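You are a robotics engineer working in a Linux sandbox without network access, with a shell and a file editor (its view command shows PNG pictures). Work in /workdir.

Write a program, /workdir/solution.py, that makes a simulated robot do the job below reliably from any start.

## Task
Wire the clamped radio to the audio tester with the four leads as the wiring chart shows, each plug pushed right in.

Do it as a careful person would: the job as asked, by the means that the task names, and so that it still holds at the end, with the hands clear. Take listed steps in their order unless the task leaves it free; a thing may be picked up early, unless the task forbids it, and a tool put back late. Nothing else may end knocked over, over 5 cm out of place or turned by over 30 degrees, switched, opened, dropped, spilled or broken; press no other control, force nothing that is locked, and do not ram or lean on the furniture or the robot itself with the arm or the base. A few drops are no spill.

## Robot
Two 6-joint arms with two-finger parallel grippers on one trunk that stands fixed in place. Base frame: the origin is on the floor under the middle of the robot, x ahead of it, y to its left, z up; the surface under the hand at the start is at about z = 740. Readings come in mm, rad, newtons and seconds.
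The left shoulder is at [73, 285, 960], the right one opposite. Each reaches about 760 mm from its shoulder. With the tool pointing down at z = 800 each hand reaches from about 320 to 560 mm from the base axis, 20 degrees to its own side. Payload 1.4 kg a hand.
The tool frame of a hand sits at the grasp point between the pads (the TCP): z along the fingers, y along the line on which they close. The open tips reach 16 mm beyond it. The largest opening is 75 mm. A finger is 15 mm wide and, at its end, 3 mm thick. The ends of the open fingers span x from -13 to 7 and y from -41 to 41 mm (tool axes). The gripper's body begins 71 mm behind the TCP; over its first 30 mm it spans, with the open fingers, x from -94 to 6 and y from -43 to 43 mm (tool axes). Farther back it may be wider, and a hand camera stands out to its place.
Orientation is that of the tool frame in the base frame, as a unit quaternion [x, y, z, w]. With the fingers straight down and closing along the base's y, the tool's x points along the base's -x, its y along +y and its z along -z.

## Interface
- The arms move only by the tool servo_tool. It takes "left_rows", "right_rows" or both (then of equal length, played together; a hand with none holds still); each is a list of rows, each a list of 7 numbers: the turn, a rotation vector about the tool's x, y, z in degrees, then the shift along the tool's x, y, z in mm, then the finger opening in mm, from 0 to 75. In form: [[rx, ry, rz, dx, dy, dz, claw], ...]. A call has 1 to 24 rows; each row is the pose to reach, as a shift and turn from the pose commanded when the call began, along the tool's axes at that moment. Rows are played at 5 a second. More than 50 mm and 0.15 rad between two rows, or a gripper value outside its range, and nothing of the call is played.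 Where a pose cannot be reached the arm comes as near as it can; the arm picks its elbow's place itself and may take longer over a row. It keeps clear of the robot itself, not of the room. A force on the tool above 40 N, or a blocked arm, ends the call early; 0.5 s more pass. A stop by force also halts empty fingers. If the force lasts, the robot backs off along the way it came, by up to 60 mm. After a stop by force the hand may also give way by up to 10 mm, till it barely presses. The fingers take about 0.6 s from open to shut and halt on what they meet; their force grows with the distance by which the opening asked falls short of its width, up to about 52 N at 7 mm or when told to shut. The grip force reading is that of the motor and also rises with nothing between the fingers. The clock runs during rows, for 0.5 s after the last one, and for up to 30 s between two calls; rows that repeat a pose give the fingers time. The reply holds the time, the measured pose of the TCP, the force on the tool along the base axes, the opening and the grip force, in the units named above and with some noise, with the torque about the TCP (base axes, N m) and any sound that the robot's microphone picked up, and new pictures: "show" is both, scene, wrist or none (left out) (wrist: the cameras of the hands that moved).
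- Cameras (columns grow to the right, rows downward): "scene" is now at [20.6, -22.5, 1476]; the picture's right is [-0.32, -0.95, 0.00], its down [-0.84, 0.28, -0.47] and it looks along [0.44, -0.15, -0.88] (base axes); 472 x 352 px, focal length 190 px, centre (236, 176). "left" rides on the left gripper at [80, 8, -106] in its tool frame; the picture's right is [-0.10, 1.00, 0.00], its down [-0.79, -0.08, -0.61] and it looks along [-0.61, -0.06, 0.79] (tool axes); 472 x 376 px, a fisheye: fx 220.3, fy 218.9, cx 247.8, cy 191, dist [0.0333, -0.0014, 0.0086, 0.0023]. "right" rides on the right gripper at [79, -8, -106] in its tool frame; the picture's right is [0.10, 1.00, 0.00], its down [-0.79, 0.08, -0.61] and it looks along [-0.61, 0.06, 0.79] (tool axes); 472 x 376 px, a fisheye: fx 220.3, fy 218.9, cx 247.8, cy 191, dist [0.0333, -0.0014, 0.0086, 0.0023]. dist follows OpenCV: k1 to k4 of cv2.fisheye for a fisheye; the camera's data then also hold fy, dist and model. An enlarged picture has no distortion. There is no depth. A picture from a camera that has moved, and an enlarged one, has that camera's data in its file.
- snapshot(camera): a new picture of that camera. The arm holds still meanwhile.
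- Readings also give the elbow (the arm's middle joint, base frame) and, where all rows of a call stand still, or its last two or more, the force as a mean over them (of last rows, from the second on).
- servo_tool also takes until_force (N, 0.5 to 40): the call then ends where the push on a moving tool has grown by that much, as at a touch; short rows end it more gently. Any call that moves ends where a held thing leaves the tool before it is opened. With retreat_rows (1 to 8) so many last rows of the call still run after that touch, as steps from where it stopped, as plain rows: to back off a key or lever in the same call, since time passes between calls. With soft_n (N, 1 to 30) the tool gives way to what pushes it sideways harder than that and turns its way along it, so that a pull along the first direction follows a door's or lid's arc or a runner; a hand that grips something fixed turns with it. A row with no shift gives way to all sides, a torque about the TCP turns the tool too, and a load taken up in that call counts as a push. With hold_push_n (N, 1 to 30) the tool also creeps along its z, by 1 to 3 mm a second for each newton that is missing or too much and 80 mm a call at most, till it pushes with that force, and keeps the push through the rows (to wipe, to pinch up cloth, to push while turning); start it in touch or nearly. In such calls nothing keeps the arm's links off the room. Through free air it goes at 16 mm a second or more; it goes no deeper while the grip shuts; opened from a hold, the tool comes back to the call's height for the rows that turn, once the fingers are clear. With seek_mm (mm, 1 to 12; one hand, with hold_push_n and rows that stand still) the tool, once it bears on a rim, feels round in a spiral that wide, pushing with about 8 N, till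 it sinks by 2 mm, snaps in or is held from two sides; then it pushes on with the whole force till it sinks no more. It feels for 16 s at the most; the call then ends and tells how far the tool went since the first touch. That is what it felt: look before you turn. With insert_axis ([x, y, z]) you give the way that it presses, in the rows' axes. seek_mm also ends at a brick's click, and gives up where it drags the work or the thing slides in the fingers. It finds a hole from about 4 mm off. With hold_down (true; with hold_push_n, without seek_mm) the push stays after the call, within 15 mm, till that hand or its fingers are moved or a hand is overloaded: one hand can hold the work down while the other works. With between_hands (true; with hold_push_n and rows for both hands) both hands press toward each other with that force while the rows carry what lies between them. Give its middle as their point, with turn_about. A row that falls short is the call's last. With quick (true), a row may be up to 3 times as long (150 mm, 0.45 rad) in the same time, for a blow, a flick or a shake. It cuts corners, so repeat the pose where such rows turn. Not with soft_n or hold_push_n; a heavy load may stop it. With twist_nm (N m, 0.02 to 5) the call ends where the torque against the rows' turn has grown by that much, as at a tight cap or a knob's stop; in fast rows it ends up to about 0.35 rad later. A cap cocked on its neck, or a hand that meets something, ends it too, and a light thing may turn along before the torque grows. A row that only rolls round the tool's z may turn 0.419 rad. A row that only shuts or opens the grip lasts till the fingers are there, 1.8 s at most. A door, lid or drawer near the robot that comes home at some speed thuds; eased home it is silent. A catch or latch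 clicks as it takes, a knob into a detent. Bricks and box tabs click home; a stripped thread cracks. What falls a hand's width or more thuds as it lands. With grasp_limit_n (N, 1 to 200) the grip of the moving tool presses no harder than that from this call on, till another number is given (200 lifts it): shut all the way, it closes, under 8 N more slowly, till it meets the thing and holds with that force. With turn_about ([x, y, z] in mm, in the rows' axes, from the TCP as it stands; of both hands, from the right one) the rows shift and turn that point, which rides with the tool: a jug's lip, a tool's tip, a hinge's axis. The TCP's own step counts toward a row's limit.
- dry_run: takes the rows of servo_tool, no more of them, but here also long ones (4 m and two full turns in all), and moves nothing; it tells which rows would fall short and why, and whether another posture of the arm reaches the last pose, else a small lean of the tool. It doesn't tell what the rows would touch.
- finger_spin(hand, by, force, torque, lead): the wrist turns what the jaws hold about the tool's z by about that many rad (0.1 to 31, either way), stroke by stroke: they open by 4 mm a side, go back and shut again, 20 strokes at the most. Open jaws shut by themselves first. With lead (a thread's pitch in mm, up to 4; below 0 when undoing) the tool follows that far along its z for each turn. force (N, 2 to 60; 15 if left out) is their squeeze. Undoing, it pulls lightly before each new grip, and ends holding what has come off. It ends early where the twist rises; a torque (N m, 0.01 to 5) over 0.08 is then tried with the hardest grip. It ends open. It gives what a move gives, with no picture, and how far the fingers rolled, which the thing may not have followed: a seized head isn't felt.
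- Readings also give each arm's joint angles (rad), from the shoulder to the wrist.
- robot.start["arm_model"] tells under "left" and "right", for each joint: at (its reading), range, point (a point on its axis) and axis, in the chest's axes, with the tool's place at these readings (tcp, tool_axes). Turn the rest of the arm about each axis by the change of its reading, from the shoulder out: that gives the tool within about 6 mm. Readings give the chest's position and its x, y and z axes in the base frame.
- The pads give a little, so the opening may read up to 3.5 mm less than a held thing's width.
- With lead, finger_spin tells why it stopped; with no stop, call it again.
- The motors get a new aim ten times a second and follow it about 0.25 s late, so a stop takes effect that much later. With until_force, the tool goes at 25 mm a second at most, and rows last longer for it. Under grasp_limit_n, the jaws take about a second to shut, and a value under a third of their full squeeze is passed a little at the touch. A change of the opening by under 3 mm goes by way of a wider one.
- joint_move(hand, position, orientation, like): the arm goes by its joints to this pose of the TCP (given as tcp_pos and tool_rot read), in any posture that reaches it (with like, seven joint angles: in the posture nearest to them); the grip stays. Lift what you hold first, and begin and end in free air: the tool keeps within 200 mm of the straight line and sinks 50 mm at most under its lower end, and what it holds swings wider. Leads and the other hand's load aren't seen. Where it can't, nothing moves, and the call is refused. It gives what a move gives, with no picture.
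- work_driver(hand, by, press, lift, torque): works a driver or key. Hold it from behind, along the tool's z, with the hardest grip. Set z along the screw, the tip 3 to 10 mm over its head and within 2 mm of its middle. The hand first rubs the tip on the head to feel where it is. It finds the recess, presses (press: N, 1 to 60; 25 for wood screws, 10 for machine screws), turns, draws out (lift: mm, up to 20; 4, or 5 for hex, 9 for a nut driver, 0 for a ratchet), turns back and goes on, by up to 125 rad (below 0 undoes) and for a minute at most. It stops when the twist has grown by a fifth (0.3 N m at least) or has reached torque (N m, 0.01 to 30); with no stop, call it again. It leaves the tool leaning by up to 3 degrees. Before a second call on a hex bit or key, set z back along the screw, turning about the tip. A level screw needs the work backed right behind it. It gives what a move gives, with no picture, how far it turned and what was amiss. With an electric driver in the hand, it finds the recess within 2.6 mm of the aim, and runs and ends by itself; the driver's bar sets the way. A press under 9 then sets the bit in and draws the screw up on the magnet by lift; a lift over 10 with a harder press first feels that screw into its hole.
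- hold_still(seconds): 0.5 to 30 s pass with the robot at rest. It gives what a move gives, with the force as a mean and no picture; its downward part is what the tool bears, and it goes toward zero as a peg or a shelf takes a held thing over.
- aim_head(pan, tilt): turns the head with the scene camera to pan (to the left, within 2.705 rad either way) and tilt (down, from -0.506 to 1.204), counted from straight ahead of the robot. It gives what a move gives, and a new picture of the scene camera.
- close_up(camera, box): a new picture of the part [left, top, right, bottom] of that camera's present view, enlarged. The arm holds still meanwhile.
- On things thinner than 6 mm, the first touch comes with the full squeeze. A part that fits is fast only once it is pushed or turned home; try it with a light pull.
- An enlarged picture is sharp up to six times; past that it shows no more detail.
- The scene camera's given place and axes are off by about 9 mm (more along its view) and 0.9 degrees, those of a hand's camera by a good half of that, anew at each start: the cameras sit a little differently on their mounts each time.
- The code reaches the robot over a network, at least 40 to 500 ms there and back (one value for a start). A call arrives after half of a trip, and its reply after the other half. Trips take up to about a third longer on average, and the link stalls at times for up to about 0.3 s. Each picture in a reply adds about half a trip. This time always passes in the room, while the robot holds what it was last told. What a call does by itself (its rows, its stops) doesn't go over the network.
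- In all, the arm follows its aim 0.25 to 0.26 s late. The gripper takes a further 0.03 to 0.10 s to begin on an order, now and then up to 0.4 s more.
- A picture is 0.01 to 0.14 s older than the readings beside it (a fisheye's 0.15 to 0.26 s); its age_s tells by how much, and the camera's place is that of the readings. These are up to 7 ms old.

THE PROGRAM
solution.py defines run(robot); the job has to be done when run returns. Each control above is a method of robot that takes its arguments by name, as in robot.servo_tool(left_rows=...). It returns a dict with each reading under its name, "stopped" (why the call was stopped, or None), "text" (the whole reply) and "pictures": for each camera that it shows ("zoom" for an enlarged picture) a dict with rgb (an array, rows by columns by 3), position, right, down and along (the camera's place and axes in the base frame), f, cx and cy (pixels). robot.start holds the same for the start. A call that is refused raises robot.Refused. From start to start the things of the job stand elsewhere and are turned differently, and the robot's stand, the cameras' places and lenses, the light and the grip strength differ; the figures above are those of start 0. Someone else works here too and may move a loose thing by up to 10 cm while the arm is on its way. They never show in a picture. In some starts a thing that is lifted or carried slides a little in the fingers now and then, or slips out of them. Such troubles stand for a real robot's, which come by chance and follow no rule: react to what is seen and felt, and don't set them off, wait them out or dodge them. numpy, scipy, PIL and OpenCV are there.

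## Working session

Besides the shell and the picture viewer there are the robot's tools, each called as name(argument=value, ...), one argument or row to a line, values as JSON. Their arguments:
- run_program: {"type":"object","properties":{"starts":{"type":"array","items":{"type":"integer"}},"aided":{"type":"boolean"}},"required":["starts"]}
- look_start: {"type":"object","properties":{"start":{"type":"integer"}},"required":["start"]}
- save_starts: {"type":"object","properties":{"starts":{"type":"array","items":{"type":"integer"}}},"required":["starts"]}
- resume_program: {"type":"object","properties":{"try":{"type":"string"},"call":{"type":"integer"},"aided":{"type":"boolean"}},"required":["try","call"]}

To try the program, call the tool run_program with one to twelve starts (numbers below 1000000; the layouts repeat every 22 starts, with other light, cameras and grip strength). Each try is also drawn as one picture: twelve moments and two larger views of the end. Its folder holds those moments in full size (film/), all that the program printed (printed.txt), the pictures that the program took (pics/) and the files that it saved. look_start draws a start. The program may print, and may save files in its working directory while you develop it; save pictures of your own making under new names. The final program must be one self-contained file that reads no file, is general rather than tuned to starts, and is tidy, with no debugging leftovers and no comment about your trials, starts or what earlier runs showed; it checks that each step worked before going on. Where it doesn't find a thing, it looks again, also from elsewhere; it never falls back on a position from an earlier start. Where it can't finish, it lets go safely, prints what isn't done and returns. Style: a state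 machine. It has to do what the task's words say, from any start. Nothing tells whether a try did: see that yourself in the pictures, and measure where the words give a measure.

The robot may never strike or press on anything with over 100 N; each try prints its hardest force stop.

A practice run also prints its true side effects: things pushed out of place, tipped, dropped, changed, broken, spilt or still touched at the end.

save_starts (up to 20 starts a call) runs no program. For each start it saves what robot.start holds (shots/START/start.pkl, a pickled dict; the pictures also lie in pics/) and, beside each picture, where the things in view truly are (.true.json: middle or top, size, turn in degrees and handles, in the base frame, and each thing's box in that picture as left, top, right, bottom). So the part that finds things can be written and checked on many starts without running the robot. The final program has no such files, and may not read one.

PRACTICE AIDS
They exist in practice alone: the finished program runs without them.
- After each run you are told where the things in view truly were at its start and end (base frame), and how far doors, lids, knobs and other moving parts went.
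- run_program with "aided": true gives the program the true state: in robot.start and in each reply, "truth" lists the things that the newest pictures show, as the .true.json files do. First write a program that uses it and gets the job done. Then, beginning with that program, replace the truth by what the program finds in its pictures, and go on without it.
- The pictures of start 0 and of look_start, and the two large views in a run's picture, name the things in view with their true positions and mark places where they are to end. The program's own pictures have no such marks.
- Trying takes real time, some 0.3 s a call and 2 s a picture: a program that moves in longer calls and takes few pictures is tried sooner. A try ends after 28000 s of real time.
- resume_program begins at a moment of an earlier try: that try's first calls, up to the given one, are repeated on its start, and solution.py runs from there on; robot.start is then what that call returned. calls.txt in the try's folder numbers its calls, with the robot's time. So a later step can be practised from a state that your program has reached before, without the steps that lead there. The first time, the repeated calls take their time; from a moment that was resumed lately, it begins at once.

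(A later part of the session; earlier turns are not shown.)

```bash
cd /workdir; md5sum solution.py; ls runs | tail -15; for s in 1001 1007 1009 1011; do echo == $s; ls runs/052_start$s; ls runs/052_start$s/pics | tail -8; ls runs/052_start$s/film; done
```

```text
dafd91b2059f667e282e1c80988c25dd  solution.py
051_start371
051_start372
051_start373
052_start1000
052_start1001
052_start1002
052_start1003
052_start1004
052_start1005
052_start1006
052_start1007
052_start1008
052_start1009
052_start1010
052_start1011
== 1001
calls.txt
film
film.png
pics
printed.txt
solution.py
648_zoom.json
648_zoom.png
649_zoom.json
649_zoom.png
650_zoom.json
650_zoom.png
651_zoom.json
651_zoom.png
00_0s.png
01_47s.png
02_83s.png
03_114s.png
04_169s.png
05_250s.png
06_360s.png
07_502s.png
08_722s.png
09_845s.png
10_997s.png
11_1110s.png
== 1007
calls.txt
film
film.png
pics
printed.txt
solution.py
514_zoom.json
514_zoom.png
515_zoom.json
515_zoom.png
516_zoom.json
516_zoom.png
517_zoom.json
517_zoom.png
00_0s.png
01_31s.png
02_51s.png
03_98s.png
04_127s.png
05_163s.png
06_208s.png
07_261s.png
08_333s.png
09_495s.png
10_626s.png
11_750s.png
== 1009
calls.txt
film
film.png
pics
printed.txt
solution.py
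459_zoom.json
459_zoom.png
460_zoom.json
460_zoom.png
461_zoom.json
461_zoom.png
462_zoom.json
462_zoom.png
00_0s.png
01_22s.png
02_59s.png
03_90s.png
04_121s.png
05_158s.png
06_206s.png
07_270s.png
08_347s.png
09_432s.png
10_535s.png
11_673s.png
== 1011
calls.txt
film
film.png
pics
printed.txt
solution.py
555_zoom.json
555_zoom.png
556_zoom.json
556_zoom.png
557_zoom.json
557_zoom.png
558_zoom.json
558_zoom.png
00_0s.png
01_44s.png
02_66s.png
03_112s.png
04_146s.png
05_209s.png
06_262s.png
07_369s.png
08_464s.png
09_639s.png
10_754s.png
11_876s.png
```

View /workdir/runs/052_start1001/film.png

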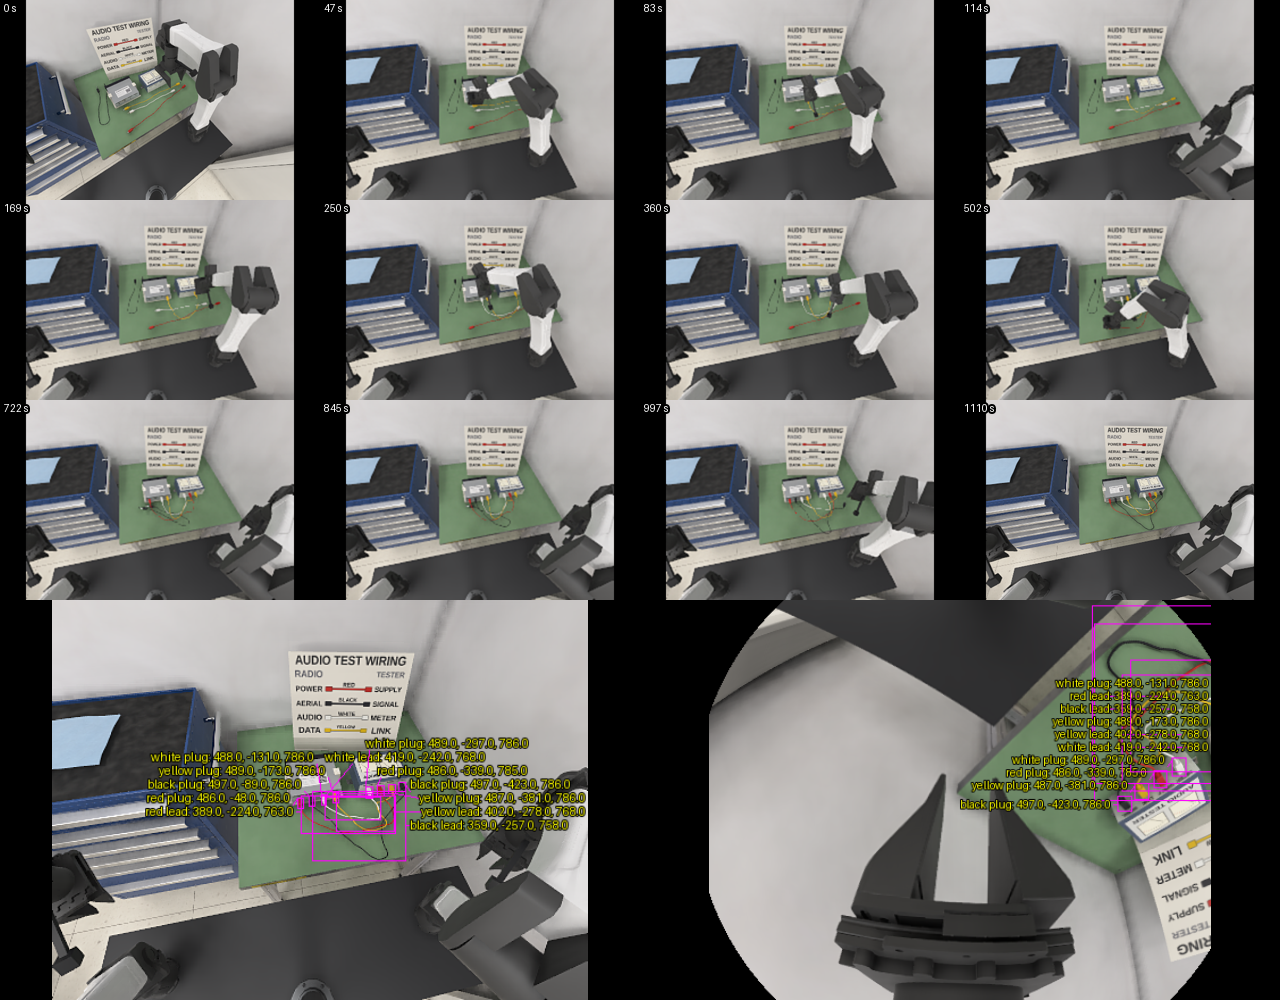

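```bash
cd /workdir; cat runs/052_start1001/printed.txt; python3 -c "
from PIL import Image
print(Image.open('runs/052_start1001/film.png').size)"; cat dev/show.py
```

```text
LINE_UP: something holds the plug back
TUG: no cable is between the fingers
CARRY: the plug is not seen in the fingers
GRASP: the fingers did not shut on the plug alone
(1280, 1000)
import sys,glob,cv2,numpy as np,os
# usage: show.py run cols scale n n n-m ...
run=glob.glob('/workdir/runs/'+sys.argv[1]+'*')[0] if not os.path.isdir('/workdir/runs/'+sys.argv[1]) else '/workdir/runs/'+sys.argv[1]
cols=int(sys.argv[2]); k=float(sys.argv[3]); ns=[]
for a in sys.argv[4:]:
    if '-' in a: lo,hi=map(int,a.split('-')); ns+=range(lo,hi+1)
    else: ns.append(int(a))
ims=[cv2.imread(glob.glob(f'{run}/dbg/{n:03d}_*.jpg')[0]) for n in ns]
ims=[cv2.resize(i,None,fx=k,fy=k,interpolation=cv2.INTER_AREA if k<1 else cv2.INTER_CUBIC) for i in ims]
rows=[ims[i:i+cols] for i in range(0,len(ims),cols)]
W=max(sum(i.shape[1] for i in r) for r in rows); out=[]
for r in rows:
    h=max(i.shape[0] for i in r); o=np.zeros((h,W,3),np.uint8); x=0
    for i in r: o[:i.shape[0],x:x+i.shape[1]]=i; x+=i.shape[1]
    out.append(o)
out=np.vstack(out); cv2.imwrite('/workdir/tmp/a.png',out); print(out.shape)
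```

```bash
cd /workdir; cat > dev/lastz.py <<'E'
import sys,glob,cv2,numpy as np
run='/workdir/runs/'+sys.argv[1]; n=int(sys.argv[2]); cols=int(sys.argv[3]); k=float(sys.argv[4])
fs=sorted(glob.glob(run+'/pics/*.png'))[-n:]
print([f.split('/')[-1] for f in fs])
ims=[cv2.resize(cv2.imread(f),None,fx=k,fy=k,interpolation=cv2.INTER_CUBIC) for f in fs]
rows=[ims[i:i+cols] for i in range(0,len(ims),cols)]
W=max(sum(i.shape[1] for i in r) for r in rows); out=[]
for r in rows:
    h=max(i.shape[0] for i in r); o=np.zeros((h,W,3),np.uint8); x=0
    for i in r: o[:i.shape[0],x:x+i.shape[1]]=i; x+=i.shape[1]
    out.append(o)
out=np.vstack(out); cv2.imwrite('/workdir/tmp/'+(sys.argv[5] if len(sys.argv)>5 else 'a')+'.png',out); print(out.shape)
E
python3 dev/lastz.py 052_start1001 6 3 0.9 a; python3 dev/lastz.py 052_start1007 6 3 0.9 b; python3 dev/lastz.py 052_start1009 6 3 0.9 c; python3 dev/lastz.py 052_start1011 6 3 0.9 d
```

```text
['646_zoom.png', '647_zoom.png', '648_zoom.png', '649_zoom.png', '650_zoom.png', '651_zoom.png']
(634, 1275, 3)
['512_zoom.png', '513_zoom.png', '514_zoom.png', '515_zoom.png', '516_zoom.png', '517_zoom.png']
(634, 1275, 3)
['457_zoom.png', '458_zoom.png', '459_zoom.png', '460_zoom.png', '461_zoom.png', '462_zoom.png']
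(634, 1275, 3)
['553_zoom.png', '554_zoom.png', '555_zoom.png', '556_zoom.png', '557_zoom.png', '558_zoom.png']
(634, 1275, 3)
```

View /workdir/tmp/a.png

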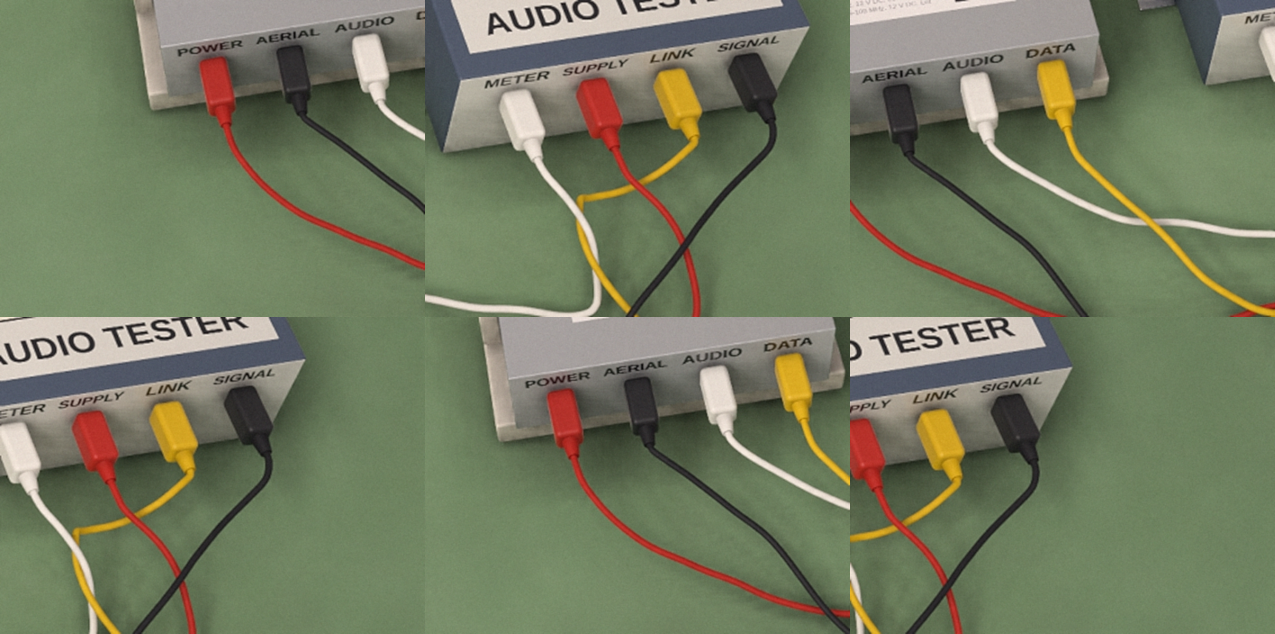

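View /workdir/tmp/b.png

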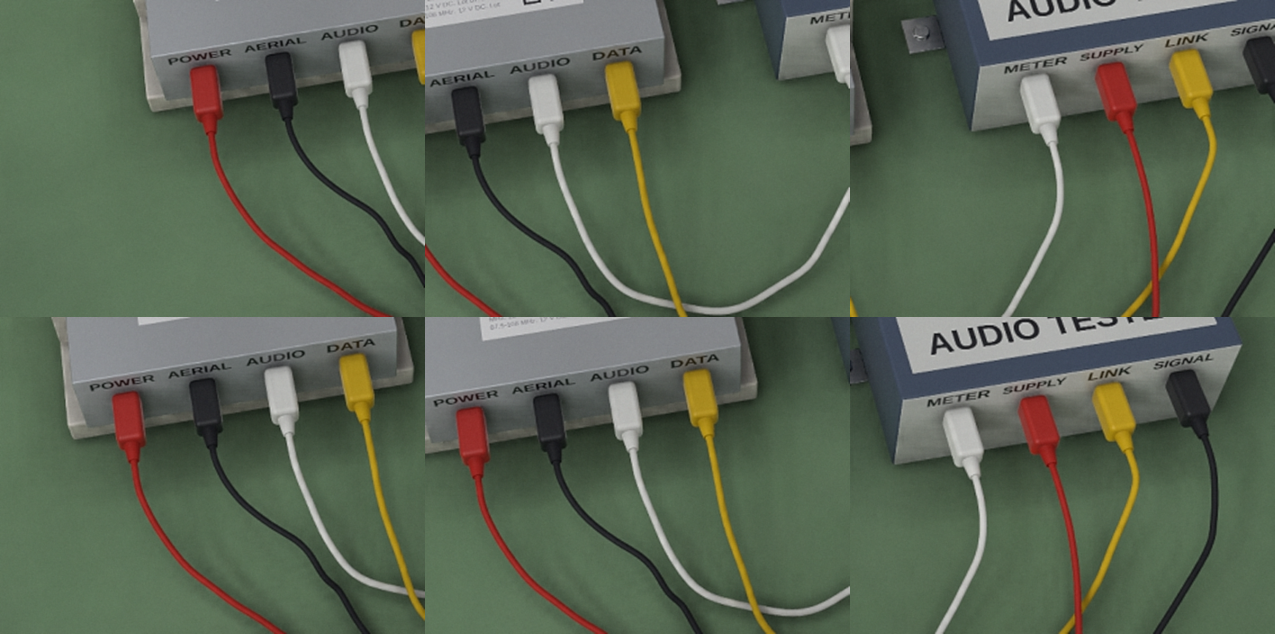

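View /workdir/tmp/c.png

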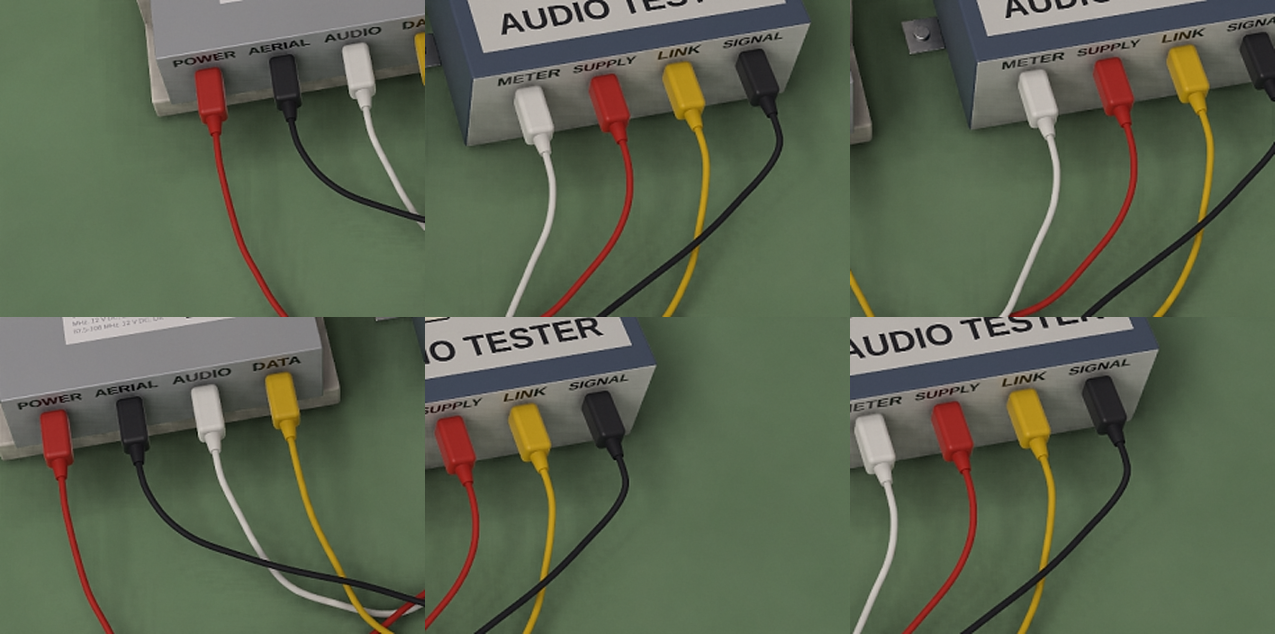

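View /workdir/tmp/d.png

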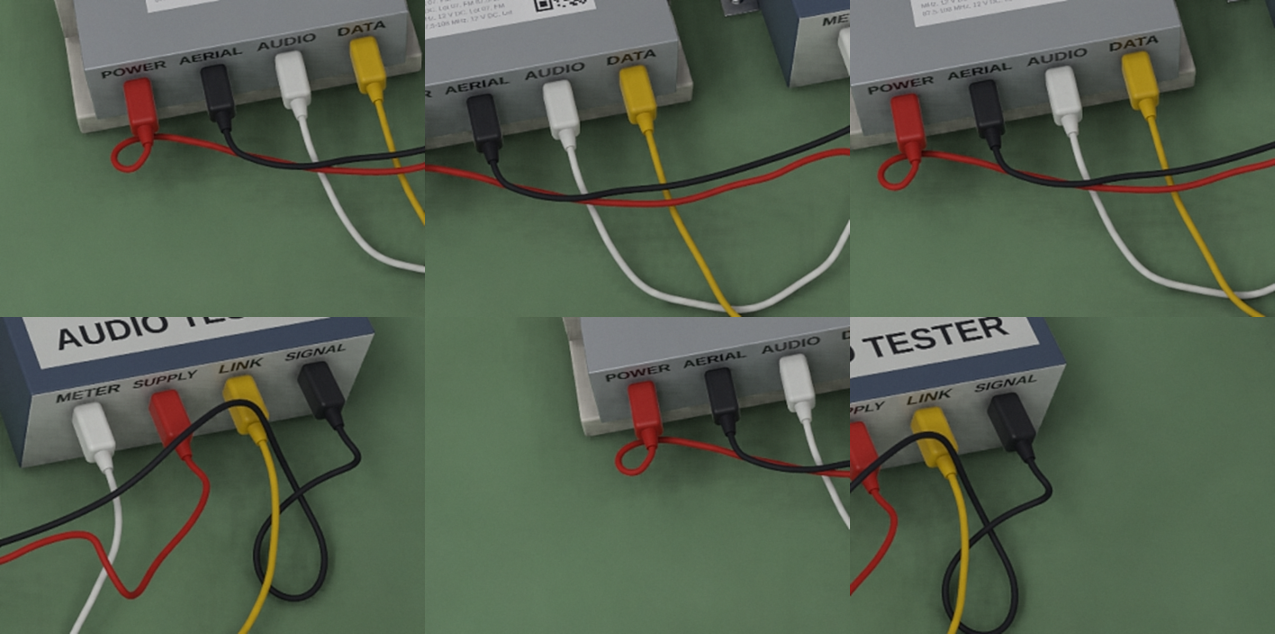

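```bash
cd /workdir; wc -l dev/parts/*.py; cat dev/parts/70_machine.py | sed -n 1,420p
```

```text
    49 dev/parts/00_head.py
    85 dev/parts/10_geometry.py
   162 dev/parts/20_view.py
   194 dev/parts/30_scene.py
    78 dev/parts/35_chart.py
   164 dev/parts/40_plug.py
   114 dev/parts/45_panel.py
   244 dev/parts/50_arm.py
   333 dev/parts/60_plan.py
   560 dev/parts/70_machine.py
  1983 total
# ---------------------------------------------------------------- the state machine

class State(Enum):
    SURVEY = auto()
    LEARN = auto()
    READ_CHART = auto()
    CHOOSE = auto()
    LOOK_AGAIN = auto()
    INSPECT = auto()
    TUG = auto()
    APPROACH = auto()
    GRASP = auto()
    RELAY = auto()
    CARRY = auto()
    LINE_UP = auto()
    ENTER = auto()
    PUSH = auto()
    REGRIP = auto()
    SEAT = auto()
    BACK_OFF = auto()
    RELEASE = auto()
    RECOVER = auto()
    FINISH = auto()
    DONE = auto()


class Wiring:
    """Each state is the method of its name, which gives the next state."""
    HEAD_POSES = ((-0.2, 1.0), (0.1, 0.9), (-0.4, 0.9), (-0.2, 0.75))          # pan, tilt
    ROUNDS = 70
    SEARCH = ((0, 0), (0, 1.8), (0, -1.8), (0, 0), (1.8, 0), (-1.8, 0), (0, 0), (0, 3.4), (0, -3.4))        # left, up
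    PRESSES = (((19, 0.0), (24, 0.07), (29, 0.03)),                     # force and dip: with the grip taken on the mat,
               ((25, 0.01), (30, 0.04), (32, 0.02), (32, 0.06)))        # and with one taken in the socket

    def __init__(self, robot):
        self.robot = robot
        self.arms = [Arm(robot, side) for side in ("right", "left")]
        self.work = self.planner = self.job = None
        self.end = None                             # the colour and the unit that are being worked on
        self.scene = None                           # the head's newest view
        self.scene_offset = np.zeros(3)             # from the head's map to the hands'
        self.plug = None                            # the lying plug, as the hand's camera sees it
        self.grip = self.first_grip = None          # the held plug in the tool frame: now, and as the fingers shut
        self.seen = self.miss = None                # the panel, and the pin's tip in its socket, at the last sight
        self.effort = None                          # the force and the dip of the press that made the plug snap in
        self.regripped = False                      # whether the grip was taken in the socket
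        self.rounds = self.snaps = self.blanks = 0

    def run(self):
        state = State.SURVEY
        while state is not State.DONE:
            try:
                state = getattr(self, state.name.lower())()
            except (Interrupted, self.robot.Refused, ValueError, IndexError, cv2.error) as trouble:
                print(f"{state.name}: {trouble}")
                self.rounds += 1
                if state is State.FINISH:
                    return
                state = State.RECOVER if self.rounds <= self.ROUNDS + 2 else State.FINISH

    # ---- helpers

    def turn_head(self):
        """Aims the head at the bench, another way after each look that was in vain."""
        pan, tilt = self.HEAD_POSES[self.blanks % len(self.HEAD_POSES)]
        self.scene = View(self.robot.aim_head(pan=pan, tilt=tilt)["pictures"]["scene"])

    def scene_zoom(self, points):
        box = self.scene.frame(np.asarray(points) - self.scene_offset)
        return View(self.robot.close_up(camera="scene", box=box)["pictures"]["zoom"], self.scene_offset, self.scene.mat)

    def park(self, arm):
        if apart(arm.tool, arm.forward(arm.rest)[0])[0] > 30:
            arm.climb()
            arm.swing(*([arm.rest] if self.work is None else self.work.route(arm, arm.rest)))

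    def arrive(self, arm, T, opening):
        """Brings the empty hand to T from above."""
        arm.climb()
        top = arm.angles(arm.within_reach(at_height(T, max(T[2, 3], TRAVEL_Z))))
        arm.swing(*self.work.route(arm, top), opening=opening)
        arm.go(T)

    def lay_down(self, arm, spot):
        """Lowers the held plug onto the mat at `spot` and lets go of it."""
        tool = arm.within_reach(spot @ inv(self.grip))
        arm.travel(arm.within_reach(at_height(tool, max(tool[2, 3] + 35, arm.aim[2, 3]))))
        arm.go(shifted(tool, [0, 0, 18]))
        arm.touch_down(tool)
        arm.grip(OPEN + 6)
        self.grip = None

    def sight(self, reach=8):
        """Looks at the held plug and the panel. `miss` is where its tip is: depth in the socket, left, up."""
        arm, colour, name = self.job.arm, self.job.colour, self.job.unit
        panel, plug = self.work.panels[name], arm.tool @ self.grip
        half, _, top = FACE[name]
        y = SOCKETS[self.work.sockets[name][colour], 1]
        window = corners([0], np.clip([y - 112, y + 112], -half - 6, half + 6), [-32, top + 8])
        body = cuboid(plug, -PLUG_HALF, PLUG_HALF)
        view = arm.look(np.vstack([place(self.seen, window), cuboid(plug, -PLUG_HALF - 6, PLUG_HALF + 6)]))
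        pin = cuboid(plug, (15, -4, -4), (15 + PIN_LENGTH[colour], 4, 4))
        seen = panel.track(view, view.cover(*arm.fingers(), body, pin, margin=3), self.seen, reach)
        if seen is None:
            return None
        self.seen = seen
        tip = place(inv(seen @ self.work.in_socket(colour, name)) @ plug, [PLUG_HALF[0] + PIN_LENGTH[colour], 0, 0])
        self.miss = tip - [PLUG_HALF[0], 0, 0]
        return view

    @property
    def aside(self):
        """Where to aim, from the hole's middle: elsewhere after each miss, and high with the long pin, which dips."""
        search = self.SEARCH[self.work.misses[self.end] % len(self.SEARCH)]
        return np.add(search, (0, 1.2 * (self.job.colour == "black")))

    @property
    def holds_plug(self):
        return abs(self.job.arm.gap - PLUG_GAP) < 1.2

    @property
    def snapped(self):
        return self.job.arm.heard["snap"] > self.snaps

    @property
    def cramped(self):
        """Whether the fingers bear on the panel, by the last sight."""
        edge = place(inv(self.seen) @ self.job.arm.tool, np.linspace(FINGER[1], FINGER[10], 60))
        return edge[edge[:, 2] < FACE[self.job.unit][2] + 2, 0].max(initial=-np.inf) > -0.5

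    def tool_at(self, depth, aside=(0, 0)):
        """Where the tool must be, by the last sight, for the pin's tip to be at this depth in line with the socket."""
        socket = self.work.in_socket(self.job.colour, self.job.unit, PIN_LENGTH[self.job.colour] - depth)
        return self.seen @ socket @ pose([0, *aside]) @ inv(self.grip)

    def pushing(self, tool, force):
        return self.job.arm.pressing(tool, (tool @ self.grip)[:3, 3], force * self.seen[:3, 0])

    def shut_on(self, plug):
        """Shuts the fingers gently on the plug at this pose, which they square and centre."""
        held = inv(self.job.arm.tool) @ plug
        along, across = unit(held[:3, 0] * [1, 0, 1]), [0, np.sign(held[1, 1]), 0]
        axes = np.column_stack([along, across, np.cross(along, across)])
        self.job.arm.grip(0, grasp_limit_n=10)
        self.grip = self.first_grip = pose(held[:3, 3] * [1, 0, 1], axes)

    def measure_grip(self):
        """Finds the plug in the fingers, tipped down to stand out against the mat, and checks that it can go home."""
        arm, colour = self.job.arm, self.job.colour
        spot = at_height(pose(self.work.socket(*self.end, PIN_LENGTH[colour] + 70)[:3, 3]), CARRY_Z + 12)
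        tools = [spot @ pose(rotation=turn([0, share * self.job.hold.lean, 0])) @ inv(self.grip)
                 for share in (0.8, 0.6, 0.4, 0.2)]
        arm.travel(next((T for T in tools if arm.reaches(T)), tools[-1]))
        view = arm.look(cuboid(arm.tool @ self.grip, -PLUG_HALF - 10, PLUG_HALF + [PIN_LENGTH[colour] + 6, 10, 10]))
        plug = PlugFinder(view, colour).in_hand(arm.tool @ self.first_grip)
        if plug is None or not self.holds_plug:
            raise Interrupted("the plug is not seen in the fingers")
        self.grip = inv(arm.tool) @ plug
        fingers = place(inv(self.grip), arm.points(arm.gap))
        if fingers[fingers[:, 2] < 27, 0].max() > PLUG_HALF[0] - 1:
            raise Interrupted("the plug sits too far back in the fingers")

    # ---- states

    def survey(self):
        """Folds the arms away and finds the bench and both rows of sockets."""
        self.scene_offset = np.zeros(3)
        for arm in self.arms:
            arm.opening = OPEN
            self.park(arm)
        self.turn_head()
        bench = find_bench(self.scene)
        if bench is None:
            raise Interrupted("the bench is not seen")
        panels = []
        for guess in find_units(self.scene_zoom(bench.part(0, 520, 0, 1)), bench):
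            view = self.scene_zoom(cuboid(guess, (-30, -135, -45), (20, 135, 35)))
            holes = find_holes(view, guess)
            if holes is not None:
                row = view.on_level(holes, SOCKET_Z)
                panels.append(level_pose(row.mean(0), np.arctan2(*(row[0] - row[3])[1::-1]) - np.pi / 2))
        if len(panels) != 2:
            raise Interrupted("the radio and the tester are not both seen")
        self.work = Workplace(bench, {name: Panel(name, T) for name, T in zip(UNITS, panels)})
        return State.LEARN

    def calibrate(self, arm):
        """Finds where the hand's camera truly sits, from the fingertips against the mat."""
        side, bench = np.sign(arm.pivots[0, 1]), self.work.bench
        y = np.clip(100 * side, bench.right + 150, bench.left - 150)
        for back, inward in product((150, 110), (0, 50, -35, 110)):
            if arm.camera_offset is None:
                self.arrive(arm, pose([self.work.face_x - back, y - side * inward, TRAVEL_Z - 20], leaning(0.0)), 55)
                view = arm.look(place(arm.tool, corners([7], [-45, 45], [-15, 35])))
                arm.camera_offset = camera_offset(view, arm.tool, arm.gap)
        if arm.camera_offset is None:
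            raise Interrupted("the fingertips are not seen")

    def learn(self):
        """Looks at both panels from close by, and shifts the head's map to where the hand finds them."""
        arm, shifts = self.arms[0], []
        self.calibrate(arm)
        for panel in self.work.panels.values():
            rough = panel.pose
            for back, up in ((70, 72), (80, 90), (100, 95), (60, 105)):
                tool = panel.pose @ pose([-back, 0, up], leaning(0.7))
                arm.travel(tool, 75)
                view = arm.look(cuboid(panel.pose, (0, -120, -62), (0, 120, 36)))
                seen = panel.learn(view, view.cover(*arm.fingers(), margin=2))
                if seen is not None:
                    away = panel.pose[:3, :3] @ seen[:3, :3].T @ (seen[:3, 3] - arm.tool[:3, 3])
                    panel.pose = pose([*(arm.tool[:3, 3] + away)[:2], SOCKET_Z], panel.pose[:3, :3])
                    shifts.append(panel.pose[:3, 3] - rough[:3, 3])
                    break
            else:
                raise Interrupted(f"the {panel.name}'s sockets are not made out")
        self.scene_offset = np.mean(shifts, 0)
        self.work.bench = self.work.bench.moved(self.scene_offset)
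        for turned in np.linspace(-0.6, -1.1, 6):
            joints = np.r_[turned, arm.FOLDED[1:]]
            if self.work.clearance(arm, arm.forward(joints)[0]) > 52:
                arm.rest = joints
        arm.opening = OPEN
        self.park(arm)
        return State.READ_CHART

    def read_chart(self):
        """Matches the words on the chart to the labels over the sockets."""
        behind = self.work.panels["radio"].pose
        for low, high in (((200, -480, 20), (340, 200, 300)), ((150, -600, 0), (400, 300, 350)),
                          ((220, -380, 40), (320, 100, 260))):
            view = self.scene_zoom(cuboid(behind, low, high))
            frame = chart_frame(view)
            if frame is None:
                continue
            to_pixels, drop = frame
            rim = to_pixels(corners([-0.85, 1.85], [min(0, drop) - 0.4, max(0, drop) + 0.4], [0])[:, :2])
            words = read_chart(self.scene_zoom(view.origin + 800 * view.ray(rim)))
            sockets = words and {name: match_sockets(words, panel) for name, panel in self.work.panels.items()}
            if sockets and all(sockets.values()):
                self.work.sockets = sockets
                return State.CHOOSE
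        raise Interrupted("the wiring chart cannot be read")

    def observe(self):
        bench = self.work.bench
        views = [self.scene_zoom(bench.part(*part)) for part in ((0, 300, 0, 0.52), (0, 300, 0.48, 1))]
        if any(("black", name) not in self.work.seated for name in UNITS) or self.work.failures:
            views.append(self.scene_zoom(bench.part(230, 560, 0, 0.52)))
        hands = [place(arm.tool, arm.points(arm.gap)) for arm in self.arms]
        return Layout(views, bench, [cuboid(*solid) for solid in self.work.solids()] + hands)

    def choose(self):
        """Looks over the bench with the hands out of the way, and picks the next step."""
        self.end = None
        for arm in self.arms:
            self.park(arm)
        self.rounds += 1
        if self.rounds > self.ROUNDS:
            return State.FINISH
        if len(self.work.seated) == len(ENDS) or any(arm.heard["pop"] for arm in self.arms):
            return State.INSPECT
        self.planner = Planner(self.work, self.observe(), self.arms)
        self.job = self.planner.choose()
        if self.job is None:
            return State.LOOK_AGAIN
        self.end, self.miss = (self.job.colour, self.job.unit), None
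        self.calibrate(self.job.arm)
        return State.TUG if isinstance(self.job, Tug) else State.APPROACH

    def look_again(self):
        """With no step found, forgets what was ruled out and turns the head for another view."""
        self.blanks += 1
        if self.blanks > 3 * len(self.HEAD_POSES):
            print("Looking again did not help.")
            return State.FINISH
        if self.work is None or not self.work.sockets:
            return State.SURVEY
        self.work.phantoms, self.work.fumbles = [], Counter()
        self.turn_head()
        return State.CHOOSE

    def presence(self, colour, name):
        """How well the head sees a plug of this colour in its socket, from 0 to 1."""
        T = self.work.socket(colour, name)
        view = self.scene_zoom(cuboid(T, (-110, -70, -10), (40, 70, 10)))
        fill = colour_maps(view.image, view.mat, 0.7)[colour].astype(np.float32)
        body = corners(np.arange(-12, 13, 4), [-4, 0, 4], [4])
        shifts = corners(np.arange(-12, 13, 2), np.arange(-12, 13, 2), [0])
        return pick(fill, view.project(place(T, body + shifts[:, None]))).mean(1).max()

    def inspect(self):
        """At the end, and when a plug was heard coming out: looks which plugs are still in their sockets."""
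        for arm in self.arms:
            arm.heard["pop"] = 0
        self.work.seated = {end for end in self.work.seated if self.presence(*end) > 0.5}
        return State.FINISH if len(self.work.seated) == len(ENDS) else State.CHOOSE

    def find_cable(self, pinch):
        """The pinching pose, moved onto the cable as the hand's camera sees it."""
        tips = place(pinch, [2, 0, 14])
        points = tips + corners(np.arange(-40, 41.0), np.arange(-40, 41.0), [0])
        view = self.job.arm.look(points)
        fill = colour_maps(view.image, view.mat)[self.job.colour] * (view.cover(*self.job.arm.fingers(), margin=6) == 0)
        points = points[pick(fill.astype(np.float32), view.project(points)) > 0.5]
        if len(points) < 60:
            raise Interrupted("the cable is not seen")
        return shifted(pinch, (cable_pose(points, tips)[:3, 3] - tips) * [1, 1, 0])

    def tug(self):
        """Pinches a cable gently and draws its plug to a better place."""
        arm = self.job.arm
        self.arrive(arm, shifted(self.job.tool, [0, 0, HOVER]), PINCH_OPEN)
        pinch = self.find_cable(self.job.tool)
        arm.go(shifted(pinch, [0, 0, 20]))
        arm.touch_down(pinch)
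        arm.play([shifted(arm.aim, [0, 0, -4])] * 2, 10)
        arm.grip(PINCHED)
        if arm.squeeze < 0.6 or arm.gap > 9:
            raise Interrupted("no cable is between the fingers")
        raised = shifted(arm.tool, [0, 0, 14])
        arm.go(raised, shifted(raised, self.job.pull), shifted(raised, self.job.pull - [0, 0, 8]), stride=15)
        arm.go(arm.aim, shifted(arm.aim, [0, 0, 15]), opening=OPEN, stride=5)
        self.work.fumbles[self.end] = 0
        self.work.failures[self.end] += 1
        self.work.setbacks.append(self.job)
        return State.CHOOSE

    def find_plug(self, guess, radius):
        arm, reach = self.job.arm, [radius + 24, radius + 16, 8]
        finder = PlugFinder(arm.look(cuboid(guess, np.negative(reach), reach)), self.job.colour)
        plug = finder.on_bench(guess, radius)
        return plug if plug is not None and (radius < 20 or finder.has_cable(plug)) else None

    def approach(self):
        """Finds the plug with the hand's camera, and plans anew if it does not lie as the head saw it."""
        job = self.job
        self.arrive(job.arm, shifted(job.tool, [0, 0, HOVER]), OPEN)
        self.work.fumbles[self.end] += 1
        self.plug = self.find_plug(job.plug, 44)
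        if self.plug is None:
            self.work.phantoms.append(job)
            raise Interrupted("the plug is not seen from close by")
        moved = norm((self.plug - job.plug)[:2, 3]) > 28
        lying = level_pose([*(self.plug if moved else job.plug)[:2, 3], PLUG_Z], heading(self.plug))
        if moved or apart(lying, job.plug)[1] > 0.25:
            job = self.planner.job(*self.end, lying, [job.arm])
        if job is None:
            raise Interrupted("the plug cannot be gripped as it lies")
        self.job = self.planner.squared(job, np.arctan2(self.plug[2, 1], self.plug[2, 2]))
        return State.GRASP

    def grasp(self):
        """Lowers the fingers around the plug, each step corrected by a picture, and shuts them.

        A finger may meet the mat or a cable early, so the leeway grows with each step that was meant to be the last."""
        arm, hold, plug, lows = self.job.arm, self.job.hold.pose, self.plug, 0
        for step in range(9):
            off = place(inv(level_pose(plug[:3, 3], heading(plug))), arm.tool[:3, 3]) - hold[:3, 3] + [0, 0, 0.7]
            if (np.abs(off) < np.array([3, 4.5, 3]) + np.clip(lows - 1, 0, 2) * np.array([1.5, 0.75, 2.2])).all():
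                break
            if step == 8 or lows == 5:
                raise Interrupted("the fingers do not get down to the plug")
            height = 0 if (np.abs(off) < [9, 5 + step / 3, 30]).all() else 19
            lows += height == 0
            yaw = heading(plug if off[2] > 10 else arm.tool @ inv(hold))
            target = arm.leading(shifted(level_pose(plug[:3, 3], yaw) @ hold, [0, 0, height]))
            if height:
                arm.go(target, stride=12)
            else:
                arm.go(target, stride=5, until_force=18)
            found = self.find_plug(plug, 12)
            plug = plug if found is None else found
        self.shut_on(plug)
        arm.go(shifted(arm.aim, [0, 0, 10]), stride=4, grasp_limit_n=200)
        if not self.holds_plug:
            self.grip = None
            raise Interrupted("the fingers did not shut on the plug alone")
        self.seen = self.work.panels[self.job.unit].pose
        self.lift(arm, plug)
        return State.CARRY if self.job.spot is None else State.RELAY

    def lift(self, arm, plug):
        """Draws the plug back from under cables that its pin would hook, and raises it clear of the units."""
        back = shifted(arm.aim, -(8 + PIN_LENGTH[self.job.colour]) * plug[:3, 0])
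        if self.work.clearance(arm, back) < 2 or not arm.reaches(back, shifted(back, [0, 0, 70])):
            back = arm.aim
        away = min(0.0, self.work.face_x - 75 - (back @ self.grip)[0, 3])
        arm.go(back, shifted(back, [0.3 * away, 0, 25]), shifted(back, [away, 0, CARRY_Z - PLUG_Z - 10]), stride=20)

    def relay(self):
        self.lay_down(self.job.arm, self.job.spot)
        self.work.fumbles[self.end] = 0
        return State.CHOOSE

    def carry(self):
        """Brings the plug before its socket, above the cables that cross there, and finds both."""
        arm = self.job.arm
        self.measure_grip()
        self.work.fumbles[self.end], self.snaps, self.regripped = 0, arm.heard["snap"], False
        before = self.work.socket(*self.end, PIN_LENGTH[self.job.colour] + 32) @ inv(self.grip)
        for offset in ((0, 0, 36), (0, 0, 50), (0, 0, 16), (0, 25, 30), (0, -25, 30)):
            arm.go(arm.within_reach(shifted(before, offset)))
            if self.sight(44):
                return State.LINE_UP
        raise Interrupted("the panel is not recognised")

    def line_up(self):
        """Nears the socket in steps, each corrected by a picture, till the tip is just before the hole.

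        It comes down close to the panel, to get crossing cables under the plug; after a miss it sweeps them lower."""
        arm, aside = self.job.arm, self.aside
        heights = (self.miss[2], -12) if self.work.misses[self.end] else (self.miss[2],)
        arm.go(*(self.tool_at(-13, (0, up)) for up in heights), self.tool_at(-13, aside), stride=6)
        for step in range(7):
            if not self.sight() and not self.sight(24):
                raise Interrupted("the panel was lost from view")
            if step == 6 or 2 < -self.miss[0] < 10 and norm(self.miss[1:] - aside) < 2:
                break
            arm.go(arm.leading(self.tool_at(-6, aside)), stride=5)
```

```bash
cd /workdir; cat dev/parts/70_machine.py | sed -n 421,900p
```

```text
        if norm(self.miss[1:] - aside) > 7 or self.miss[0] < -22:
            raise Interrupted("something holds the plug back")
        return State.ENTER

    def enter(self):
        """Sets the pin into the hole with a light push."""
        arm, depth = self.job.arm, max(4, PIN_LENGTH[self.job.colour] - 16)
        aim = arm.leading(self.tool_at(depth, self.aside))
        arm.play(through(arm.aim, aim, stride=3) + through(aim, self.pushing(aim, 3.5), stride=10))
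        self.sight()
        off = min(norm(self.miss[1:]), norm(self.miss[1:] - self.aside))
        landed = self.miss[0] > depth - 8 and off < 2.8 + depth / 15
        return State.PUSH if landed or self.snapped else State.BACK_OFF

    def press(self, force, dip):
        """Pushes the plug toward home in one swell of force, its nose tipped by `dip` against the way it tends to bind.

        The peak is kept short, or the arm would count as blocked. Tells whether the force ebbed without a stop."""
        arm, colour = self.job.arm, self.job.colour
        home = self.tool_at(max(PIN_LENGTH[colour], self.miss[0]))
        tipped = home @ self.grip @ pose(rotation=turn([0, -dip if colour == "black" else dip, 0])) @ inv(self.grip)
        *swell, top = [self.pushing(tipped, level) for level in (4.5, 9, 13.5, 18, force)]
        return arm.strain(through(arm.aim, *swell, stride=30) + through(swell[-1], top, top, swell[-1], stride=145)
                          + through(swell[-1], swell[1], home, stride=48))

    def push(self):
        """Pushes, harder each time, till the plug snaps in."""
        for force, dip in self.PRESSES[self.regripped]:
            self.press(force, dip)
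            seen = self.sight()
            if self.snapped:
                self.work.seated.add(self.end)
                self.effort = force, min(dip, 0.03)
                return State.SEAT
            if seen and (self.miss[0] < 3 or norm(self.miss[1:]) > 3 + self.miss[0] / 7):
                return State.BACK_OFF
            if self.cramped:
                break
        stays = self.miss[0] > 0.56 * PIN_LENGTH[self.job.colour]
        return State.REGRIP if stays and not self.regripped else State.BACK_OFF

    def regrip(self):
        """Lets the plug settle in its socket and grips it anew, with the hand leaning well away from the panel."""
        arm, depth, length = self.job.arm, self.miss[0], PIN_LENGTH[self.job.colour]
        arm.play(straight(arm.aim, arm.tool))
        arm.grip(OPEN)
        holds = [Hold(0.8), Hold(0.7), self.job.hold.upright]
        hold = next((hold for hold in holds if arm.reaches(self.work.socket(*self.end, 10) @ hold.pose)), holds[-1])
        self.grip, target = inv(hold.pose), np.array([min(depth, length) - 3, 0, -1])
        for _ in range(5):
            arm.go(arm.leading(self.tool_at(target[0], target[1:])), stride=5)
            if (self.sight() or self.sight(24)) and (np.abs(self.miss - target) < 2.5).all():
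                break
        self.shut_on(self.seen @ self.work.in_socket(*self.end, length - depth))
        arm.grip(0, grasp_limit_n=200)
        if not arm.holding:
            raise Interrupted("the plug is not found again in its socket")
        self.sight()
        self.regripped = True
        return State.PUSH

    def seat(self):
        """Presses the plug right home, harder than it took to snap in, and checks that it stays there.

        After a hard push the check is stricter, for the snap may have come of a cable squashed against the panel."""
        length, (force, dip) = PIN_LENGTH[self.job.colour], self.effort
        for level in (min(force + 4, 32), force, 19):
            gentle = self.press(level, dip)
            seen = self.sight()
            if gentle and self.miss[0] > length - 2:
                break
        if self.cramped and not self.regripped:
            return State.REGRIP
        if seen and length - self.miss[0] > (1.4 if force > 26 and self.work.misses[self.end] < 3 else 4.5):
            return State.BACK_OFF
        return State.RELEASE

    def withdraw(self):
        """Draws the pin straight back, harder each time that it stays in the socket; gives the force that it took."""
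        arm, inward = self.job.arm, self.seen[:3, 0]
        clear = shifted(arm.tool, -(max(self.miss[0], 0) + 16) * inward)
        for force in (7, 12, 17, 22, 27):
            here = arm.tool
            pull = through(here, self.pushing(here, -force), clear) if self.miss[0] > 3 else straight(here, clear, 12)
            arm.strain(through(arm.aim, here, stride=12) + pull)
            if (arm.tool - clear)[:3, 3] @ inward < 12:
                self.work.seated.discard(self.end)
                self.miss = None
                return force
        raise Interrupted("the plug is stuck half way")

    def back_off(self):
        """After a miss, begins anew; from the mat with a new grip now and then, and always after a hard pull."""
        force = self.withdraw()
        self.work.misses[self.end] += 1
        if force > 10 or self.regripped or self.work.misses[self.end] % 3 == 0:
            raise Interrupted("the plug does not go in")
        return State.CARRY

    def release(self):
        arm = self.job.arm
        arm.play(straight(arm.aim, arm.tool))
        self.grip = None
        arm.grip(OPEN)
        arm.go(arm.aim @ pose([0, 0, -35]), stride=12)
        return State.CHOOSE

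    def recover(self):
        """Lays down what is still held, and counts the failure against its end."""
        if self.work is None or not self.work.sockets:
            return State.LOOK_AGAIN
        if self.end is None:
            return State.CHOOSE
        arm = self.job.arm
        self.work.failures[self.end] += 1
        self.work.setbacks.append(self.job)
        try:
            if self.grip is not None and arm.holding:
                if self.miss is not None and self.miss[0] > -8:
                    self.withdraw()
                self.lay_down(arm, self.planner.spare_spot(*self.end, arm, self.grip))
        finally:
            self.grip = None
        arm.grip(OPEN, grasp_limit_n=200)
        return State.CHOOSE

    def finish(self):
        """Takes the hands away and tells what is not done."""
        for colour, name in ENDS:
            if self.work is None or (colour, name) not in self.work.seated:
                print(f"Not done: the {colour} lead is not in the {name}.")
        for arm in self.arms:
            if arm.opening < OPEN:
                arm.grip(OPEN)
            self.park(arm)
        return State.DONE


def run(robot):
    Wiring(robot).run()
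```

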